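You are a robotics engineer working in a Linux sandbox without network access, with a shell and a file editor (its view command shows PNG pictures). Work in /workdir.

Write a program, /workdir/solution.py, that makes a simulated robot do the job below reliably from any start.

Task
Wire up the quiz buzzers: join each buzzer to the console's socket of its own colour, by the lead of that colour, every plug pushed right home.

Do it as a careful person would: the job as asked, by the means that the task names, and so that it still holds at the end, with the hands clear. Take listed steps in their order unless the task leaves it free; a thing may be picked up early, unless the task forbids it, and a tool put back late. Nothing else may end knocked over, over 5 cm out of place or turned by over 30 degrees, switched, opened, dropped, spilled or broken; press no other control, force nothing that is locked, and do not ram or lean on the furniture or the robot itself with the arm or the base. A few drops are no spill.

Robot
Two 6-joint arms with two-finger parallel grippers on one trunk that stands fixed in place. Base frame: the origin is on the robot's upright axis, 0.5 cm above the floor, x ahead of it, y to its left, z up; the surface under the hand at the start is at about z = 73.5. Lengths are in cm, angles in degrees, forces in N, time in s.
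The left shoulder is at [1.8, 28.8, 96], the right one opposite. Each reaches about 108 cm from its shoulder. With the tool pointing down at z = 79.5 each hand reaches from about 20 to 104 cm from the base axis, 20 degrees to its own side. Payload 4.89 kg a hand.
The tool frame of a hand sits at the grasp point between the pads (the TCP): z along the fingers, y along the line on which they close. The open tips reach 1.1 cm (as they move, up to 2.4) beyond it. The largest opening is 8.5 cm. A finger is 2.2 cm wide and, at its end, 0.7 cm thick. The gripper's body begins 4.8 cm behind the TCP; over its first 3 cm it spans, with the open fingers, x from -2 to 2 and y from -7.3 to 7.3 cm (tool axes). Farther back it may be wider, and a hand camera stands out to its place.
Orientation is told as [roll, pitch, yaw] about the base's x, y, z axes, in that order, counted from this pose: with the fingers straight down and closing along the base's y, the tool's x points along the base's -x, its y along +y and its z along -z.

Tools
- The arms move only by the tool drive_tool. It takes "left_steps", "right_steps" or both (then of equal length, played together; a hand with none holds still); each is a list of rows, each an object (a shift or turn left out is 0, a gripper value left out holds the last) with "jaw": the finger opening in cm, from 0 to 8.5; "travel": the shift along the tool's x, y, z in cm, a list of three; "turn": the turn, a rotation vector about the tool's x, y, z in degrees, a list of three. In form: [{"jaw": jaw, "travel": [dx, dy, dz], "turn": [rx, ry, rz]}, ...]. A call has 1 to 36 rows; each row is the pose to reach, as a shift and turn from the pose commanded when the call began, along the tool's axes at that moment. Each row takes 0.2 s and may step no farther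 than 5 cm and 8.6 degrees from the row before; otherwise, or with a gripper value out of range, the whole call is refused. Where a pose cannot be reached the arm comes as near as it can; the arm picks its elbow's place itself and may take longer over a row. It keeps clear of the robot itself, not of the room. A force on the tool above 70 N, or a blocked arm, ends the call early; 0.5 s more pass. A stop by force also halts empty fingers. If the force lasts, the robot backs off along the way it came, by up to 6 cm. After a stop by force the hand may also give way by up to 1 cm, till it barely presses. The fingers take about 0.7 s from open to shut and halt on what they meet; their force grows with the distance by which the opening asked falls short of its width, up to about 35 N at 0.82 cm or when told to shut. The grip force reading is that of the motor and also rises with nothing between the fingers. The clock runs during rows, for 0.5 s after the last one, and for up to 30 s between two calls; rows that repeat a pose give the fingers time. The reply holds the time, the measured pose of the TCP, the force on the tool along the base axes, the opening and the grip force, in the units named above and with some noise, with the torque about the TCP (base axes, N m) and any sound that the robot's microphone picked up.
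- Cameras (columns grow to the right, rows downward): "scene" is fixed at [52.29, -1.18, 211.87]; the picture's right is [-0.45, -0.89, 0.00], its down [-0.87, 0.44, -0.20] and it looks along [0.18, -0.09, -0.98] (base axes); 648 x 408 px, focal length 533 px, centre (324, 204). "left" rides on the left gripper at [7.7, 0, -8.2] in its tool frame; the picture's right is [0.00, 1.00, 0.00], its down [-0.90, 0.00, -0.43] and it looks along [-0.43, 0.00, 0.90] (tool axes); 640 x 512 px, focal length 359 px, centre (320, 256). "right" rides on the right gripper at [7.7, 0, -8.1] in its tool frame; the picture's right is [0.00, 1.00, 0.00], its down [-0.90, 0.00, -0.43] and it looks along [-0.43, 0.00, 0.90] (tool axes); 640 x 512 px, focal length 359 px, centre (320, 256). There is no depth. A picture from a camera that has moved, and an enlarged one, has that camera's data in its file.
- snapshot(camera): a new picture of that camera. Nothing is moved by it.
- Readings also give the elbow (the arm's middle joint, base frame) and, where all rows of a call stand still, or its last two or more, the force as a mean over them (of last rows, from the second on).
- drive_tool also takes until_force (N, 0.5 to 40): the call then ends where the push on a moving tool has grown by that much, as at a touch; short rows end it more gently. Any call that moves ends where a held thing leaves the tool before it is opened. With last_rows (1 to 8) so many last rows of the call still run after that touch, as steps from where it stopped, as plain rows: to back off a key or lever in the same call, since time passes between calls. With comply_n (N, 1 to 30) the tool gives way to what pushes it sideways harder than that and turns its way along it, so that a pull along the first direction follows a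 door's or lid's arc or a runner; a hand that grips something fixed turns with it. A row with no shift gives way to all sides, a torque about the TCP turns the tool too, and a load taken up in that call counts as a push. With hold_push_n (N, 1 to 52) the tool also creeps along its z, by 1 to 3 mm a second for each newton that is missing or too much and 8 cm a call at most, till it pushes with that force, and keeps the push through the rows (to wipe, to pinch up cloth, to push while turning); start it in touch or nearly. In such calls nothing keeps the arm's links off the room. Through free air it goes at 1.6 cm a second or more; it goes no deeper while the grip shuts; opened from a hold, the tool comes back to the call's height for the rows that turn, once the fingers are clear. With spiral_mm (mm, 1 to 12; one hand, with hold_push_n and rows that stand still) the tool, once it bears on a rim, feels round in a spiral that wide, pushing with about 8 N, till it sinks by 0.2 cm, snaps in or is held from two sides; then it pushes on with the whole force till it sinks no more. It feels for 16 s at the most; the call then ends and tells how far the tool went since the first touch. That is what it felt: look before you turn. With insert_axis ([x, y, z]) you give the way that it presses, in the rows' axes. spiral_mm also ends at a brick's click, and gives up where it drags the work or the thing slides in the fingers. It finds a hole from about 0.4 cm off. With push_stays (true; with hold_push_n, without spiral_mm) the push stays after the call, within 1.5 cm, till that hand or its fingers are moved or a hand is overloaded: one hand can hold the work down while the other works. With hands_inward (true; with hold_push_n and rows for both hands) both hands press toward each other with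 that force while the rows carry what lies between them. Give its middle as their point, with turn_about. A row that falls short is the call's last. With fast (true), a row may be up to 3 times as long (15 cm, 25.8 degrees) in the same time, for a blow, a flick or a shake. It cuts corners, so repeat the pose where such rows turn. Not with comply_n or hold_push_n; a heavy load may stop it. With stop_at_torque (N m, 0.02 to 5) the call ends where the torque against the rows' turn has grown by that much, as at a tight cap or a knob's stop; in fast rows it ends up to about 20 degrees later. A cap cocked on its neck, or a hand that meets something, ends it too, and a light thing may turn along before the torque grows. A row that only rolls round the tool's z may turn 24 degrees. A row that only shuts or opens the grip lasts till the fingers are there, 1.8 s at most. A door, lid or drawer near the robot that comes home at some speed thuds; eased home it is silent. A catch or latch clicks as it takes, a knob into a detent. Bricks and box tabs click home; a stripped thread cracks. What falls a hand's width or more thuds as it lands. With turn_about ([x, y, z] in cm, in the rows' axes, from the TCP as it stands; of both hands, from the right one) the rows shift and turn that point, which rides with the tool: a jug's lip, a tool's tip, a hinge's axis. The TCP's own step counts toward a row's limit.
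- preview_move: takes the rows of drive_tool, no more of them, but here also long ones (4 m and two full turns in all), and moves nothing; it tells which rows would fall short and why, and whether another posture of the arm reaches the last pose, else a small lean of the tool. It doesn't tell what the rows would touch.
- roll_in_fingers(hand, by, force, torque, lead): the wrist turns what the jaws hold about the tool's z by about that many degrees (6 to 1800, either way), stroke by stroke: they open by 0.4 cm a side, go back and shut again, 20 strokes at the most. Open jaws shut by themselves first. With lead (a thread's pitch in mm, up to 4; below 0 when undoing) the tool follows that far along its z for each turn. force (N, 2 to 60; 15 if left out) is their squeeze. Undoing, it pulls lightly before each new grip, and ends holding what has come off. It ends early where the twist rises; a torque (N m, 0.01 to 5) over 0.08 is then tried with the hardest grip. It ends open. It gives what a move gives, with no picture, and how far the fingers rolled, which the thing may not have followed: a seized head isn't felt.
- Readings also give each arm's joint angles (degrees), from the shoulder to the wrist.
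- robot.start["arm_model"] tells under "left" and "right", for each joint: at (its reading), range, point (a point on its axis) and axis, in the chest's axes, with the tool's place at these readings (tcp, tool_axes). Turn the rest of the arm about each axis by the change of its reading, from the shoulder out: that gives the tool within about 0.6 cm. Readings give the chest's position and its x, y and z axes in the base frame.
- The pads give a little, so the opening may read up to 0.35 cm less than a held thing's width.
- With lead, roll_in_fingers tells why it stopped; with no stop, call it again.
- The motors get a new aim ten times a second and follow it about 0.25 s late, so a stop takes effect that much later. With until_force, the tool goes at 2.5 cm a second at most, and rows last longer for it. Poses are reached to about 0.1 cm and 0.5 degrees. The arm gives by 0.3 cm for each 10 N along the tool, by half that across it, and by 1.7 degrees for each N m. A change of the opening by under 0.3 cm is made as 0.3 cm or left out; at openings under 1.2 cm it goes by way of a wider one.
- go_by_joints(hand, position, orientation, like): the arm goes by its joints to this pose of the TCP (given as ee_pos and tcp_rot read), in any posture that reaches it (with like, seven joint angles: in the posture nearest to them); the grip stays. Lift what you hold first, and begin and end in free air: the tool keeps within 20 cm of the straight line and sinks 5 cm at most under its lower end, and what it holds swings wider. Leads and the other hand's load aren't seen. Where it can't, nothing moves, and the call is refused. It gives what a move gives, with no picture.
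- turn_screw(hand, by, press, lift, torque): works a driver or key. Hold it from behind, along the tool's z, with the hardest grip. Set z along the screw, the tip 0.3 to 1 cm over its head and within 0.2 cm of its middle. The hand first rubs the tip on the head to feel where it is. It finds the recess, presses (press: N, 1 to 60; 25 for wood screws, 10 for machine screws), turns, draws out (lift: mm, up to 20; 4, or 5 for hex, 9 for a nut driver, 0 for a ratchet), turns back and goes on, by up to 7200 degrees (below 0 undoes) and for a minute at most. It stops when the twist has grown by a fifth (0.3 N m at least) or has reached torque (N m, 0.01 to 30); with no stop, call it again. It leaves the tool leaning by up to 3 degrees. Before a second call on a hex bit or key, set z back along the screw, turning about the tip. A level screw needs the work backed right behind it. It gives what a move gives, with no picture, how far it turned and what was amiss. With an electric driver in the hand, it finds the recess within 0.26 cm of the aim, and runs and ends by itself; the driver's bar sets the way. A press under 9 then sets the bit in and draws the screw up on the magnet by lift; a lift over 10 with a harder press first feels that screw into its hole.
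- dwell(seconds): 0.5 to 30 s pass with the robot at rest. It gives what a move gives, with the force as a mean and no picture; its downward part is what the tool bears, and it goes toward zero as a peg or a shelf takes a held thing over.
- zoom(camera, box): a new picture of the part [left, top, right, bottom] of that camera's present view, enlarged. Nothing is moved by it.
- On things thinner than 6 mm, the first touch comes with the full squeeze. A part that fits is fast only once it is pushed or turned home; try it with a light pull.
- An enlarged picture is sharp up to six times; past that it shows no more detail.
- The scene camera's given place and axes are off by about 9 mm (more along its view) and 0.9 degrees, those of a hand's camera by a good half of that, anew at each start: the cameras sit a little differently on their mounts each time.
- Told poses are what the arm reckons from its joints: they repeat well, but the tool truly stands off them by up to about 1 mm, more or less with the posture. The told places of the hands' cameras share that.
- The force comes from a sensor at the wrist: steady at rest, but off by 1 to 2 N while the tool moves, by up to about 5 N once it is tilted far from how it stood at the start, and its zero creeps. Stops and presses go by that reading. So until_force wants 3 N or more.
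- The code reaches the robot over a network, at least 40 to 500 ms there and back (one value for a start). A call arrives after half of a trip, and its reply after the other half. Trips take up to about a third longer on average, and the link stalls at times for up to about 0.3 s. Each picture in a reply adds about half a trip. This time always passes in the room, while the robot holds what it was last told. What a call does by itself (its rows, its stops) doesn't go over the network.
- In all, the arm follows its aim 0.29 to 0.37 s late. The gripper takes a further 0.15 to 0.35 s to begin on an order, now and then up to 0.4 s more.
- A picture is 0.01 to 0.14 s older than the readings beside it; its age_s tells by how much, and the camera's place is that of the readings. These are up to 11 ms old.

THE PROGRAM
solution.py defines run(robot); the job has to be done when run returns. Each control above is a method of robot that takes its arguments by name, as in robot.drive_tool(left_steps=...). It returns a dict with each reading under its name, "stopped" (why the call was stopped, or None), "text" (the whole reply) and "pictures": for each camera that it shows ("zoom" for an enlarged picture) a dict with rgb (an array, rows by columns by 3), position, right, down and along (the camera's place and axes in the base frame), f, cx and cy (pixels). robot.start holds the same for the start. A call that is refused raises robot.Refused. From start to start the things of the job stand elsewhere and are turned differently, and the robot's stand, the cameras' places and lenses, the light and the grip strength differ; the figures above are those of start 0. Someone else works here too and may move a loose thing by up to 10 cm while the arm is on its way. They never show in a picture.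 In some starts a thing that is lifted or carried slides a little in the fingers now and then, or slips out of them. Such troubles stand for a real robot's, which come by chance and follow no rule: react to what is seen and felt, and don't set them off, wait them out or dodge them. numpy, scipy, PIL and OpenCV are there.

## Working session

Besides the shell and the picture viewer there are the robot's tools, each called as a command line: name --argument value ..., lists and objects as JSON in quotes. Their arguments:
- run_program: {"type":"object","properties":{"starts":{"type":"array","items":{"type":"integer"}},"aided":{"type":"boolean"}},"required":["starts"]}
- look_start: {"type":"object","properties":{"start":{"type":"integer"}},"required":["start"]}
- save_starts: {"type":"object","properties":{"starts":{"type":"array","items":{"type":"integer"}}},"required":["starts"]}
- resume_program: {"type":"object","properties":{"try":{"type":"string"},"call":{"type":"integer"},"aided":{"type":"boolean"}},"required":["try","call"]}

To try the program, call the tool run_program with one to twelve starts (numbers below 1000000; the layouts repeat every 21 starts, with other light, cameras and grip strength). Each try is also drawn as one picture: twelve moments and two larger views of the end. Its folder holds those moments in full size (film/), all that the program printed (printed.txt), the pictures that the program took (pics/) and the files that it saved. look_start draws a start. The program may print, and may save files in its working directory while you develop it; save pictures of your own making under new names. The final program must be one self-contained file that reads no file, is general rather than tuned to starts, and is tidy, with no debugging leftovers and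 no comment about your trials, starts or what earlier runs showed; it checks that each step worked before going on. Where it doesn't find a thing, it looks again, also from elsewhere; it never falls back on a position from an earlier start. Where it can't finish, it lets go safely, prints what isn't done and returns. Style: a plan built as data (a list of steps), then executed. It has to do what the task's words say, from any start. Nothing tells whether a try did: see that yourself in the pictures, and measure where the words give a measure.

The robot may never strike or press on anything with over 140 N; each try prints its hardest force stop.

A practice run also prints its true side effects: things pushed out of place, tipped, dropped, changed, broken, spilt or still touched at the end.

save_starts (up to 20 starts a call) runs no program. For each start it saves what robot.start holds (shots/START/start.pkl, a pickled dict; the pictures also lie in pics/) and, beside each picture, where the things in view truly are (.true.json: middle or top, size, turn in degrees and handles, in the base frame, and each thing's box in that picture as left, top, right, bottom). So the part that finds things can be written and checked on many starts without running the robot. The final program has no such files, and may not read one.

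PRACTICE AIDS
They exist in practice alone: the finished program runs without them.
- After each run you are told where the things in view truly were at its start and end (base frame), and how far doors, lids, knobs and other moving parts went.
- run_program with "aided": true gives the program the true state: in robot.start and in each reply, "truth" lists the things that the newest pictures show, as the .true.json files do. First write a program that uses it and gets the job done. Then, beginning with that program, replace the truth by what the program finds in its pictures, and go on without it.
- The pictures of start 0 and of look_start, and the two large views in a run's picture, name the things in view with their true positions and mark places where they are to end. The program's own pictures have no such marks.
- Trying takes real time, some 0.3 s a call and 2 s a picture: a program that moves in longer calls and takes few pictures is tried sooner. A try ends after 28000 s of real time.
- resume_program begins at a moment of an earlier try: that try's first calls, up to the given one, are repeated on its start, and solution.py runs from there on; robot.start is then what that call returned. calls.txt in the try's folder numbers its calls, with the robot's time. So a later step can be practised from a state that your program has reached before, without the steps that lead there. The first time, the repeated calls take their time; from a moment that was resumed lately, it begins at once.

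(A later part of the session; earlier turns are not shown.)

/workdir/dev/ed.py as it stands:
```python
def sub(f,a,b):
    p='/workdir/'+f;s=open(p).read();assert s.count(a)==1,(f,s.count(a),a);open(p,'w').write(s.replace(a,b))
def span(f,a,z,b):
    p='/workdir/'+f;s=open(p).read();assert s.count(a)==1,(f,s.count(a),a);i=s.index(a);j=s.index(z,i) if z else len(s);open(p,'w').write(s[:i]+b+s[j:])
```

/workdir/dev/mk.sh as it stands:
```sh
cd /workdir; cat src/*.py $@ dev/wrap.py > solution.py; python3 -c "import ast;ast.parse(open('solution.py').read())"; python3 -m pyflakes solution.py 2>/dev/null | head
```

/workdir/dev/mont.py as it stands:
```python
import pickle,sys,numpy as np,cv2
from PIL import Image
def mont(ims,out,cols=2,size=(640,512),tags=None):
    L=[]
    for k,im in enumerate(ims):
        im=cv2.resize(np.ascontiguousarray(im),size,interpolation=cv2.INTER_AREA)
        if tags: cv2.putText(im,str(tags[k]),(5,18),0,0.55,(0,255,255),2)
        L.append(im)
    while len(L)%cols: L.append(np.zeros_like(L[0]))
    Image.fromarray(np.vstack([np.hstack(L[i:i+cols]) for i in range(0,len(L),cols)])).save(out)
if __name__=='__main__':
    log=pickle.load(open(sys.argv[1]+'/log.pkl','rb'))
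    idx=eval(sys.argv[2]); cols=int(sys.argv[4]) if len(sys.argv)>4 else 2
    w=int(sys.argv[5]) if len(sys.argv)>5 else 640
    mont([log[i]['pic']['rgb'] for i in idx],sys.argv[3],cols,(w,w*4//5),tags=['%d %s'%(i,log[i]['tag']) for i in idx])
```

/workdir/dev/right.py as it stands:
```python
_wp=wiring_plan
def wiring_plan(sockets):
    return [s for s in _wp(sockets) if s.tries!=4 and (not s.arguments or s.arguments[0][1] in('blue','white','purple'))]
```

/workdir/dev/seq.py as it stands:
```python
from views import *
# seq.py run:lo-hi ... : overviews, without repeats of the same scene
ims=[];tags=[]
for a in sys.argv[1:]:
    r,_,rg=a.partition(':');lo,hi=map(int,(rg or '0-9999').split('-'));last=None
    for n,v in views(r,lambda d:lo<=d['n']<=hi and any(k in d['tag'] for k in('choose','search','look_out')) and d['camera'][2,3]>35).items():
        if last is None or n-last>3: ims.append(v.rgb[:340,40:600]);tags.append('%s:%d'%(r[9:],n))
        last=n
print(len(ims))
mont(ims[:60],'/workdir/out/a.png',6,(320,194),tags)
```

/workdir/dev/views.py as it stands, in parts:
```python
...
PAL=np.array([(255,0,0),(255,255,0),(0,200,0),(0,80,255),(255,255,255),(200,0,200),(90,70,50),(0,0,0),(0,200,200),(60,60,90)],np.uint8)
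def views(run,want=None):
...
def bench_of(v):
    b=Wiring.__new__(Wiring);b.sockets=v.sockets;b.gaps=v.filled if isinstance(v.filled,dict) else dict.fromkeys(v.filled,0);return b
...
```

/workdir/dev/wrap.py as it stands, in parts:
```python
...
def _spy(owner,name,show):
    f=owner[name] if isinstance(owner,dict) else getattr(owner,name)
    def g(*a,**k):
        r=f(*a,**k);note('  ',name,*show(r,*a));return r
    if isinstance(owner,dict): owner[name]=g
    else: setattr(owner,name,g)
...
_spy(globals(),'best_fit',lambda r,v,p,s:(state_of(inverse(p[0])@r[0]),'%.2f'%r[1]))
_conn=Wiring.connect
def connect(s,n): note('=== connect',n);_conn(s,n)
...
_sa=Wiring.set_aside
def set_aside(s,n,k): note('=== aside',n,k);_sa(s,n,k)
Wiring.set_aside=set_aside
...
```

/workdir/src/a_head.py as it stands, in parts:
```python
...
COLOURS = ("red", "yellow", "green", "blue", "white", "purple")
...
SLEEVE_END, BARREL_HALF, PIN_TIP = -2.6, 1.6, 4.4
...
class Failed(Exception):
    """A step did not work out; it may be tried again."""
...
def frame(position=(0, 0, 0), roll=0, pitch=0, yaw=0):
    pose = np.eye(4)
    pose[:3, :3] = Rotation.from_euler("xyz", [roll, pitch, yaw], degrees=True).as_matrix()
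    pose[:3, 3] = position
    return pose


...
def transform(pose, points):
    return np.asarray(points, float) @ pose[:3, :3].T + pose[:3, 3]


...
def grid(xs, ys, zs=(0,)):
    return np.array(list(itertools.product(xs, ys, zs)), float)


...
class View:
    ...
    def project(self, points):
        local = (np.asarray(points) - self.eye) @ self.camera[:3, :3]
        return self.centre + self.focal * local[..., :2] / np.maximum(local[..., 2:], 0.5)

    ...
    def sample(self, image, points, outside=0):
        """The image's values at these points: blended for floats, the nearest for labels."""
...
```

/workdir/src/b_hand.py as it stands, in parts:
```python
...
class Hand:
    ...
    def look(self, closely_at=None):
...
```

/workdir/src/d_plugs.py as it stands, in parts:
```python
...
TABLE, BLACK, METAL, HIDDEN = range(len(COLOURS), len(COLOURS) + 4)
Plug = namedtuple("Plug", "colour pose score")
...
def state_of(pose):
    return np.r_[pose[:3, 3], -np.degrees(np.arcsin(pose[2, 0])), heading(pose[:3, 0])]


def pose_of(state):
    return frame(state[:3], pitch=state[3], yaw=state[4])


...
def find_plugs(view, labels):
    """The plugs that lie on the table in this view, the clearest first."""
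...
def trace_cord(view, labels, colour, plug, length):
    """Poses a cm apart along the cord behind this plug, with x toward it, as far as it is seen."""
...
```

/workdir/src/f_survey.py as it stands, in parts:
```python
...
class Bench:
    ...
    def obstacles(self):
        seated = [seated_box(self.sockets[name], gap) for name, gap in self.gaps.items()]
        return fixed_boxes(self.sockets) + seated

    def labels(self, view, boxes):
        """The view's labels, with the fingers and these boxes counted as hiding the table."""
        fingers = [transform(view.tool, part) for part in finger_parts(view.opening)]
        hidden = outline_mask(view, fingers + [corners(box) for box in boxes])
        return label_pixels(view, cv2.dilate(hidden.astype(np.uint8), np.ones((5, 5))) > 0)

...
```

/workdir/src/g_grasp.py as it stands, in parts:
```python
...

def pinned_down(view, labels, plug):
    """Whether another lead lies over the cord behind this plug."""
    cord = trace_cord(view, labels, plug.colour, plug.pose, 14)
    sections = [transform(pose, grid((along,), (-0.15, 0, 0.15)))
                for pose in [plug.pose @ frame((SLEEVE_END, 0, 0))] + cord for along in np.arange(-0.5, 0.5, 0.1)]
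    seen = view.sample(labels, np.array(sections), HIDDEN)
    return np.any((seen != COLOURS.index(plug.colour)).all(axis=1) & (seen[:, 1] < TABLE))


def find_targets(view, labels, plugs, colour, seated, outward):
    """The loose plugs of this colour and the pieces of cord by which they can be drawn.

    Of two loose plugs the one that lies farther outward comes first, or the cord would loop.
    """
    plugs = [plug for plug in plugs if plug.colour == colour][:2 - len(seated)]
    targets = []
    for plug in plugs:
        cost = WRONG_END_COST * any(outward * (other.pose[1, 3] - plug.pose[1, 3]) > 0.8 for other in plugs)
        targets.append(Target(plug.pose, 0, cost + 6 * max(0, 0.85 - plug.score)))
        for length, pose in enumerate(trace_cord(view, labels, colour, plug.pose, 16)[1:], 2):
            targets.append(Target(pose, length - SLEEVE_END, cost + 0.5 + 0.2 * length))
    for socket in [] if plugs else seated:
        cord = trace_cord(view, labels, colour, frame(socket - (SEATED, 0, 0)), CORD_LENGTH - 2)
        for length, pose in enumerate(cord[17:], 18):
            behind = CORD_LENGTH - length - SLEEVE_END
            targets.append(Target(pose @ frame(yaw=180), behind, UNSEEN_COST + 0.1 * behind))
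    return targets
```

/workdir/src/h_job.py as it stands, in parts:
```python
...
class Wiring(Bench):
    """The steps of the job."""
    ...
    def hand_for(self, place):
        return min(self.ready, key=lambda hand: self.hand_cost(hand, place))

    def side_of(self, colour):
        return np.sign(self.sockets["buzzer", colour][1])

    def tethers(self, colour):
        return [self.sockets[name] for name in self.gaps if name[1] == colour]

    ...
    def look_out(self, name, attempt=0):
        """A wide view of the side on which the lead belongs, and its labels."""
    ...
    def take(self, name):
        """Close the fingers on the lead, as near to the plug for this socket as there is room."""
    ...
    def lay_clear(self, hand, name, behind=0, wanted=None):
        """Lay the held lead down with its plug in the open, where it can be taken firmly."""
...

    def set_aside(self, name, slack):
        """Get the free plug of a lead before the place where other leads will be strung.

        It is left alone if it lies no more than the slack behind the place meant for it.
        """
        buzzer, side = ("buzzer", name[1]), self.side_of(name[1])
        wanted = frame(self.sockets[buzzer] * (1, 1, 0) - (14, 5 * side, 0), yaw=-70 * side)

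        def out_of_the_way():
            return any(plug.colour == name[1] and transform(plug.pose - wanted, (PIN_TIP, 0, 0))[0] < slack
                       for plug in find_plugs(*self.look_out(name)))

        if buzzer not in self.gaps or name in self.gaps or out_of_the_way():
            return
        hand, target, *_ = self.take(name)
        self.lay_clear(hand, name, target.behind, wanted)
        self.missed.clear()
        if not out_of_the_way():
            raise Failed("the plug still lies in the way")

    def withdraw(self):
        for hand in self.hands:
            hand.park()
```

```bash
cd /workdir/dev; cat > e30.py <<'E'
from ed import *
span('src/g_grasp.py','def pinned_down(','def find_targets(','''def pinned_down(view, labels, plug, colours):
    """Whether a lead of one of these colours lies over this plug or the cord behind it."""
    line = [plug.pose @ frame((SLEEVE_END + ahead, 0, 0)) for ahead in (3, 2, 1, 0)]
    line += trace_cord(view, labels, plug.colour, plug.pose, 17)
    line += [line[-1] @ frame((-farther, 0, 0)) for farther in (1, 2, 3)]
    sections = [transform(pose, grid((along,), np.linspace(-0.2, 0.2, 5)))
                for pose in line[:19] for along in np.arange(-0.5, 0.5, 0.1)]
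    seen = view.sample(labels, np.array(sections), HIDDEN)
    covered = np.isin(seen, [COLOURS.index(colour) for colour in colours]).mean(axis=1) > 0.5
    return np.any(covered & (seen != COLOURS.index(plug.colour)).all(axis=1))


''')
span('src/h_job.py','    def set_aside(','    def withdraw(','''    def set_aside(self, name, slack):
        """Get the free plug of a lead before the place where other leads will be strung.

        It is left alone if it lies no more than the slack behind the place meant for it, or if
        it would drag along a loose lead that lies on it.
        """
        buzzer, side = ("buzzer", name[1]), self.side_of(name[1])
        if buzzer not in self.gaps or name in self.gaps:
            return
        wanted = frame(self.sockets[buzzer] * (1, 1, 0) - (14, 5 * side, 0), yaw=-70 * side)
        loose = [colour for colour in COLOURS if not self.tethers(colour)]

        def free_plugs():
            return [plug for plug in find_plugs(*self.look_out(name)) if plug.colour == name[1]]

        def out_of_the_way(plug):
            return transform(plug.pose - wanted, (PIN_TIP, 0, 0))[0] < slack

        def covered(plug):
            view = self.hand_for(self.sockets[name]).look(transform(plug.pose, (-7, 0, 0)))
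            return pinned_down(view, self.labels(view, self.obstacles()), plug, loose)

        if any(out_of_the_way(plug) or covered(plug) for plug in free_plugs()):
            return
        hand, target, *_ = self.take(name)
        self.lay_clear(hand, name, target.behind, wanted)
        self.missed.clear()
        if not any(out_of_the_way(plug) for plug in free_plugs()):
            raise Failed("the plug still lies in the way")

''')
sub('dev/wrap.py',"_conn=Wiring.connect","_spy(globals(),'pinned_down',lambda r,v,l,p,c:(p.colour,state_of(p.pose),r))\n_conn=Wiring.connect")
E
python3 e30.py; cd ..; awk 'length>110' src/*.py; sh dev/mk.sh dev/right.py
```

```text
                      for strip in strips(start, PIN_TIP + 0.6, height)) for start, height in ((2, 0), (3, 2)))
```

run_program --starts '[152,131,167,1028,147,121]' --aided true

```text
start 152: the program ran to its end; ended at 482 s after 175 calls; force stops 0; side effects: none; picture: runs/021_start152/film.png
truly, at the start (base frame, cm): red lead middle [65.7, 6.6, 73.9]; red jack plug middle [77.6, 9.6, 74.3], turned -84.0 degrees; red jack plug middle [78.0, 6.0, 74.3], turned -84.0 degrees; yellow lead middle [68.1, 1.1, 74.0]; yellow jack plug middle [81.0, 2.1, 74.3], turned -92.0 degrees; yellow jack plug middle [79.5, -1.5, 74.3], turned -89.0 degrees; green lead middle [82.4, 16.8, 73.9]; green jack plug middle [93.3, 23.0, 74.3], turned -78.0 degrees; green jack plug middle [94.0, 19.5, 74.3], turned -78.0 degrees; blue lead middle [76.0, -18.9, 74.0]; blue jack plug middle [88.3, -20.6, 74.3], turned -104.0 degrees; blue jack plug middle [87.3, -23.9, 74.3], turned -108.0 degrees; white lead middle [65.9, -5.4, 73.9]; white jack plug middle [77.9, -4.7, 74.3], turned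 -96.0 degrees; white jack plug middle [78.2, -8.5, 74.3], turned -99.0 degrees; purple lead middle [71.3, -15.0, 74.0]
truly, at the end (base frame, cm): red lead middle [65.7, 6.6, 73.9]; red jack plug middle [77.6, 9.6, 74.3], turned -84.0 degrees; red jack plug middle [78.0, 6.0, 74.3], turned -84.0 degrees; yellow lead middle [68.1, 1.1, 74.0]; yellow jack plug middle [81.0, 2.1, 74.3], turned -92.0 degrees; yellow jack plug middle [79.5, -1.5, 74.3], turned -89.0 degrees; green lead middle [82.4, 16.8, 73.9]; green jack plug middle [93.3, 23.0, 74.3], turned -78.0 degrees; green jack plug middle [94.0, 19.5, 74.3], turned -78.0 degrees; blue lead middle [74.5, -15.8, 75.1]; blue jack plug middle [88.9, -5.4, 76.8], turned -89.0 degrees; blue jack plug middle [79.3, -28.7, 76.8], turned -89.0 degrees; white lead middle [75.0, -21.6, 75.8]; white jack plug middle [89.0, -10.2, 76.8], turned -89.0 degrees; white jack plug middle [79.4, -35.5, 76.8], turned -89.0 degrees; purple lead middle [75.8, -27.5, 76.1]
175 Not home: red buzzer plug, red console plug, yellow buzzer plug, yellow console plug, green buzzer plug, green console plug

start 131: the program ran to its end; ended at 773 s after 270 calls; force stops 0; side effects: none; picture: runs/021_start131/film.png
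truly, at the start (base frame, cm): red lead middle [65.7, 6.6, 74.4]; red jack plug middle [77.6, 9.6, 74.8], turned -84.0 degrees; red jack plug middle [78.0, 6.0, 74.8], turned -84.0 degrees; yellow lead middle [68.1, 1.1, 74.5]; yellow jack plug middle [81.0, 2.1, 74.8], turned -92.0 degrees; yellow jack plug middle [79.5, -1.6, 74.8], turned -89.0 degrees; green lead middle [82.4, 16.7, 74.4]; green jack plug middle [93.3, 23.0, 74.8], turned -78.0 degrees; green jack plug middle [94.0, 19.5, 74.8], turned -78.0 degrees; blue lead middle [76.0, -19.0, 74.5]; blue jack plug middle [88.3, -20.7, 74.8], turned -104.0 degrees; blue jack plug middle [87.3, -23.9, 74.8], turned -108.0 degrees; white lead middle [65.9, -5.4, 74.4]; white jack plug middle [77.9, -4.7, 74.8], turned -96.0 degrees; white jack plug middle [78.2, -8.6, 74.8], turned -99.0 degrees; purple lead middle [71.3, -15.0, 74.5]
truly, at the end (base frame, cm): red lead middle [65.7, 6.6, 74.4]; red jack plug middle [77.6, 9.6, 74.8], turned -84.0 degrees; red jack plug middle [78.0, 6.0, 74.8], turned -84.0 degrees; yellow lead middle [68.1, 1.1, 74.5]; yellow jack plug middle [81.0, 2.1, 74.8], turned -92.0 degrees; yellow jack plug middle [79.5, -1.6, 74.8], turned -89.0 degrees; green lead middle [82.4, 16.7, 74.4]; green jack plug middle [93.3, 23.0, 74.8], turned -78.0 degrees; green jack plug middle [94.0, 19.5, 74.8], turned -78.0 degrees; blue lead middle [77.6, -18.5, 76.6]; blue jack plug middle [88.9, -5.5, 77.3], turned -89.0 degrees; blue jack plug middle [79.3, -28.8, 77.2], turned -89.0 degrees; white lead middle [75.0, -21.6, 76.0]; white jack plug middle [89.0, -10.2, 77.3], turned -89.0 degrees; white jack plug middle [79.4, -35.6, 77.3], turned -90.0 degrees; purple lead middle [77.8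, -26.8, 76.7]
116 connect buzzer purple - the plug does not come to lie in the open
193 set_aside console blue - the plug is no longer where it was
203 set_aside console blue - the plug is no longer where it was
250 connect console blue - the plug is no longer where it was
270 Not home: red buzzer plug, red console plug, yellow buzzer plug, yellow console plug, green buzzer plug, green console plug

start 167: the program ran to its end; ended at 627 s after 208 calls; force stops 0; side effects: none; picture: runs/021_start167/film.png
truly, at the start (base frame, cm): red lead middle [67.5, 9.6, 75.0]; red jack plug middle [79.8, 10.6, 75.4], turned -94.0 degrees; red jack plug middle [79.6, 7.0, 75.4], turned -94.0 degrees; yellow lead middle [65.7, 1.4, 75.0]; yellow jack plug middle [78.0, 2.9, 75.4], turned -92.0 degrees; yellow jack plug middle [77.9, -0.7, 75.4], turned -92.0 degrees; green lead middle [67.2, 15.4, 75.0]; green jack plug middle [79.4, 17.8, 75.4], turned -87.0 degrees; green jack plug middle [79.6, 14.2, 75.4], turned -87.0 degrees; blue lead middle [69.0, -20.7, 75.0]; blue jack plug middle [81.1, -18.2, 75.4], turned -87.0 degrees; blue jack plug middle [81.3, -21.8, 75.4], turned -87.0 degrees; white lead middle [68.7, -5.5, 75.0]; white jack plug middle [81.0, -3.8, 75.4], turned -90.0 degrees; white jack plug middle [81.0, -7.3, 75.4], turned -90.0 degrees; purple lead middle [82.8, -21.3, 75.5]
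truly, at the end (base frame, cm): red lead middle [67.5, 9.6, 75.0]; red jack plug middle [79.8, 10.6, 75.4], turned -94.0 degrees; red jack plug middle [79.6, 7.0, 75.4], turned -94.0 degrees; yellow lead middle [65.7, 1.4, 75.0]; yellow jack plug middle [78.0, 2.9, 75.4], turned -92.0 degrees; yellow jack plug middle [77.9, -0.7, 75.4], turned -92.0 degrees; green lead middle [67.2, 15.4, 75.0]; green jack plug middle [79.4, 17.8, 75.4], turned -87.0 degrees; green jack plug middle [79.6, 14.2, 75.4], turned -87.0 degrees; blue lead middle [73.4, -14.4, 76.2]; blue jack plug middle [88.0, -4.4, 77.8], turned -91.0 degrees; blue jack plug middle [77.8, -27.5, 77.8], turned -91.0 degrees; white lead middle [73.7, -20.2, 76.9]; white jack plug middle [87.9, -9.2, 77.8], turned -91.0 degrees; white jack plug middle [77.8, -34.3, 77.9], turned -91.0 degrees; purple lead middle [74.5, -25.9, 77.2]
170 connect console white - the plug is not home
198 connect console blue - the plug is not home
208 Not home: red buzzer plug, red console plug, yellow buzzer plug, yellow console plug, green buzzer plug, green console plug

start 1028: the program ran to its end; ended at 566 s after 189 calls; force stops 0; side effects: none; picture: runs/021_start1028/film.png
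truly, at the start (base frame, cm): red lead middle [67.5, 9.6, 74.1]; red jack plug middle [79.8, 10.6, 74.5], turned -94.0 degrees; red jack plug middle [79.6, 7.0, 74.5], turned -94.0 degrees; yellow lead middle [65.7, 1.4, 74.1]; yellow jack plug middle [78.0, 2.9, 74.5], turned -92.0 degrees; yellow jack plug middle [77.9, -0.7, 74.5], turned -92.0 degrees; green lead middle [67.2, 15.4, 74.1]; green jack plug middle [79.4, 17.8, 74.5], turned -87.0 degrees; green jack plug middle [79.6, 14.2, 74.5], turned -87.0 degrees; blue lead middle [69.0, -20.7, 74.1]; blue jack plug middle [81.1, -18.2, 74.5], turned -87.0 degrees; blue jack plug middle [81.3, -21.8, 74.5], turned -87.0 degrees; white lead middle [68.7, -5.5, 74.1]; white jack plug middle [81.0, -3.8, 74.5], turned -90.0 degrees; white jack plug middle [81.0, -7.3, 74.5], turned -90.0 degrees; purple lead middle [82.8, -21.3, 74.6]
truly, at the end (base frame, cm): red lead middle [67.5, 9.6, 74.1]; red jack plug middle [79.8, 10.6, 74.5], turned -94.0 degrees; red jack plug middle [79.6, 7.0, 74.5], turned -94.0 degrees; yellow lead middle [65.7, 1.4, 74.1]; yellow jack plug middle [78.0, 2.9, 74.5], turned -92.0 degrees; yellow jack plug middle [77.9, -0.7, 74.5], turned -92.0 degrees; green lead middle [67.2, 15.4, 74.1]; green jack plug middle [79.4, 17.8, 74.5], turned -87.0 degrees; green jack plug middle [79.6, 14.2, 74.5], turned -87.0 degrees; blue lead middle [73.3, -14.3, 75.4]; blue jack plug middle [88.0, -4.4, 77.0], turned -90.0 degrees; blue jack plug middle [77.8, -27.5, 77.0], turned -91.0 degrees; white lead middle [73.7, -20.2, 76.1]; white jack plug middle [87.9, -9.2, 77.0], turned -90.0 degrees; white jack plug middle [77.8, -34.3, 77.0], turned -91.0 degrees; purple lead middle [74.7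, -25.8, 76.5]
189 Not home: red buzzer plug, red console plug, yellow buzzer plug, yellow console plug, green buzzer plug, green console plug

start 147: the program ran to its end; ended at 503 s after 188 calls; force stops 0; side effects: none; picture: runs/021_start147/film.png
truly, at the start (base frame, cm): red lead middle [69.7, -0.8, 74.6]; red jack plug middle [82.1, -0.7, 75.0], turned -98.0 degrees; red jack plug middle [81.6, -4.3, 75.0], turned -98.0 degrees; yellow lead middle [69.8, -7.4, 74.6]; yellow jack plug middle [82.1, -8.9, 75.0], turned -105.0 degrees; yellow jack plug middle [81.1, -12.3, 75.0], turned -105.0 degrees; green lead middle [73.3, 6.3, 74.6]; green jack plug middle [85.7, 5.5, 75.0], turned -102.0 degrees; green jack plug middle [85.0, 2.0, 75.0], turned -102.0 degrees; blue lead middle [74.7, -30.0, 74.7]; blue jack plug middle [86.8, -33.1, 75.0], turned -120.0 degrees; blue jack plug middle [85.0, -36.2, 75.0], turned -120.0 degrees; white lead middle [70.3, -15.0, 74.6]; white jack plug middle [82.7, -16.1, 75.0], turned -103.0 degrees; white jack plug middle [81.8, -19.6, 75.0], turned -103.0 degrees; purple lead middle [64.7, -27.1, 74.6]
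truly, at the end (base frame, cm): red lead middle [69.7, -0.8, 74.6]; red jack plug middle [82.1, -0.7, 75.0], turned -98.0 degrees; red jack plug middle [81.6, -4.3, 75.0], turned -98.0 degrees; yellow lead middle [69.8, -7.4, 74.6]; yellow jack plug middle [82.1, -8.9, 75.0], turned -105.0 degrees; yellow jack plug middle [81.1, -12.3, 75.0], turned -105.0 degrees; green lead middle [73.3, 6.3, 74.6]; green jack plug middle [85.7, 5.5, 75.0], turned -102.0 degrees; green jack plug middle [85.0, 2.0, 75.0], turned -102.0 degrees; blue lead middle [71.5, -24.6, 75.9]; blue jack plug middle [87.9, -17.6, 77.5], turned -102.0 degrees; blue jack plug middle [73.3, -38.2, 77.5], turned -102.0 degrees; white lead middle [70.7, -30.3, 76.5]; white jack plug middle [86.9, -22.3, 77.5], turned -102.0 degrees; white jack plug middle [71.8, -44.9, 77.5], turned -102.0 degrees; purple lead middle [70.1, -36.2, 76.8]
188 Not home: red buzzer plug, red console plug, yellow buzzer plug, yellow console plug, green buzzer plug, green console plug

start 121: the program ran to its end; ended at 480 s after 174 calls; force stops 0; side effects: none; picture: runs/021_start121/film.png
truly, at the start (base frame, cm): red lead middle [72.1, -5.0, 74.7]; red jack plug middle [84.4, -4.2, 75.1], turned -95.0 degrees; red jack plug middle [84.1, -7.8, 75.1], turned -95.0 degrees; yellow lead middle [69.5, -11.3, 74.7]; yellow jack plug middle [81.8, -11.4, 75.1], turned -99.0 degrees; yellow jack plug middle [81.3, -14.9, 75.1], turned -99.0 degrees; green lead middle [72.0, 1.9, 74.7]; green jack plug middle [84.3, 2.4, 75.1], turned -96.0 degrees; green jack plug middle [84.0, -1.1, 75.1], turned -96.0 degrees; blue lead middle [78.6, -34.0, 74.7]; blue jack plug middle [90.5, -38.0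, 75.1], turned -131.0 degrees; blue jack plug middle [88.1, -40.7, 75.1], turned -131.0 degrees; white lead middle [69.9, -20.9, 74.7]; white jack plug middle [82.1, -18.7, 75.1], turned -89.0 degrees; white jack plug middle [82.2, -22.3, 75.1], turned -89.0 degrees; purple lead middle [66.9, -31.0, 74.7]
truly, at the end (base frame, cm): red lead middle [72.1, -5.0, 74.7]; red jack plug middle [84.4, -4.2, 75.1], turned -95.0 degrees; red jack plug middle [84.1, -7.8, 75.1], turned -95.0 degrees; yellow lead middle [69.5, -11.3, 74.7]; yellow jack plug middle [81.8, -11.4, 75.1], turned -99.0 degrees; yellow jack plug middle [81.3, -14.9, 75.1], turned -99.0 degrees; green lead middle [72.0, 1.9, 74.7]; green jack plug middle [84.3, 2.4, 75.1], turned -96.0 degrees; green jack plug middle [84.0, -1.1, 75.1], turned -96.0 degrees; blue lead middle [73.6, -29.4, 75.8]; blue jack plug middle [89.1, -20.3, 77.5], turned -96.0 degrees; blue jack plug middle [76.9, -42.4, 77.5], turned -96.0 degrees; white lead middle [73.4, -34.8, 76.5]; white jack plug middle [88.6, -25.1, 77.5], turned -96.0 degrees; white jack plug middle [76.2, -49.2, 77.5], turned -96.0 degrees; purple lead middle [73.5, -40.8, 76.8]
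174 Not home: red buzzer plug, red console plug, yellow buzzer plug, yellow console plug, green buzzer plug, green console plug
```

```bash
cd /workdir/dev; grep pinned ../runs/021_*/log.txt | cut -c9-140; cat > t26.py <<'E'
from views import *
ims=[];tags=[]
for f in sorted(sum((glob.glob('/workdir/runs/%s*/log.txt'%a) for a in sys.argv[1:]),[])):
    run=f.split('/')[3];want={}
    for l in open(f):
        if 'pinned_down' in l:
            r=l.split('pinned_down')[1];want[int(l[1:].split()[0])]=Plug(r.split()[0],pose_of(np.array(r.split('[')[1].split(']')[0].split(),float)),1)
    for n,v in views(run,lambda d:d['n'] in want).items():
        b=bench_of(v);L=b.labels(v,b.obstacles());p=want[n]
        r=pinned_down(v,L,p,[c for c in COLOURS if not b.tethers(c)]);lab=PAL[L].copy()
        for q in trace_cord(v,L,p.colour,p.pose,17): cv2.circle(lab,tuple(v.project(q[:3,3]).round().astype(int).tolist()),2,(255,255,0),-1)
        h,w=L.shape;ims.append(np.hstack([v.rgb[:,w//4:3*w//4],lab[:,w//4:3*w//4]]));tags.append('%s:%d %s'%(run[9:],n,'PIN'*bool(r)))
mont(ims,'/workdir/out/a.png',4,(480,384),tags)
E
python3 t26.py 021; cp ../out/a.png ../out/b.png; python3 seq.py 021_start131:30-999 021_start167:50-999 021_start1028:50-999
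```

```text
021_start1028/log.txt:[59 138/149]    pinned_down blue [ -8.3  -16.51   0.7    0.    -0.67] True
021_start1028/log.txt:[83 223/278]    pinned_down blue [ -8.92 -19.27   0.7    0.    -2.69] False
021_start121/log.txt:[60 136/157]    pinned_down blue [ -7.59 -17.35   0.7    0.   -11.2 ] False
021_start131/log.txt:[68 160/181]    pinned_down blue [ -5.94 -17.18   0.7   -0.   173.3 ] False
021_start131/log.txt:[153 422/517]    pinned_down blue [-15.41 -22.88   0.7   -0.    53.66] False
021_start131/log.txt:[187 520/639]    pinned_down blue [-13.79 -15.79   0.7   -0.   108.22] False
021_start131/log.txt:[197 537/654]    pinned_down blue [-13.78 -15.71   0.7   -0.   107.55] False
021_start147/log.txt:[60 130/149]    pinned_down blue [-14.41 -16.85   0.7   -0.    12.18] False
021_start147/log.txt:[116 282/396]    pinned_down blue [-11.85 -19.45   0.7   -0.    34.44] False
021_start152/log.txt:[60 132/163]    pinned_down blue [ -5.14 -17.3    0.7    0.    -5.1 ] True
021_start152/log.txt:[84 209/292]    pinned_down blue [-11.2  -19.75   0.7   -0.    13.61] False
021_start167/log.txt:[59 144/161]    pinned_down blue [ -8.27 -16.56   0.7    0.    -3.13] True
021_start167/log.txt:[83 232/294]    pinned_down blue [ -8.77 -19.31   0.7    0.    -2.55] False
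30
```

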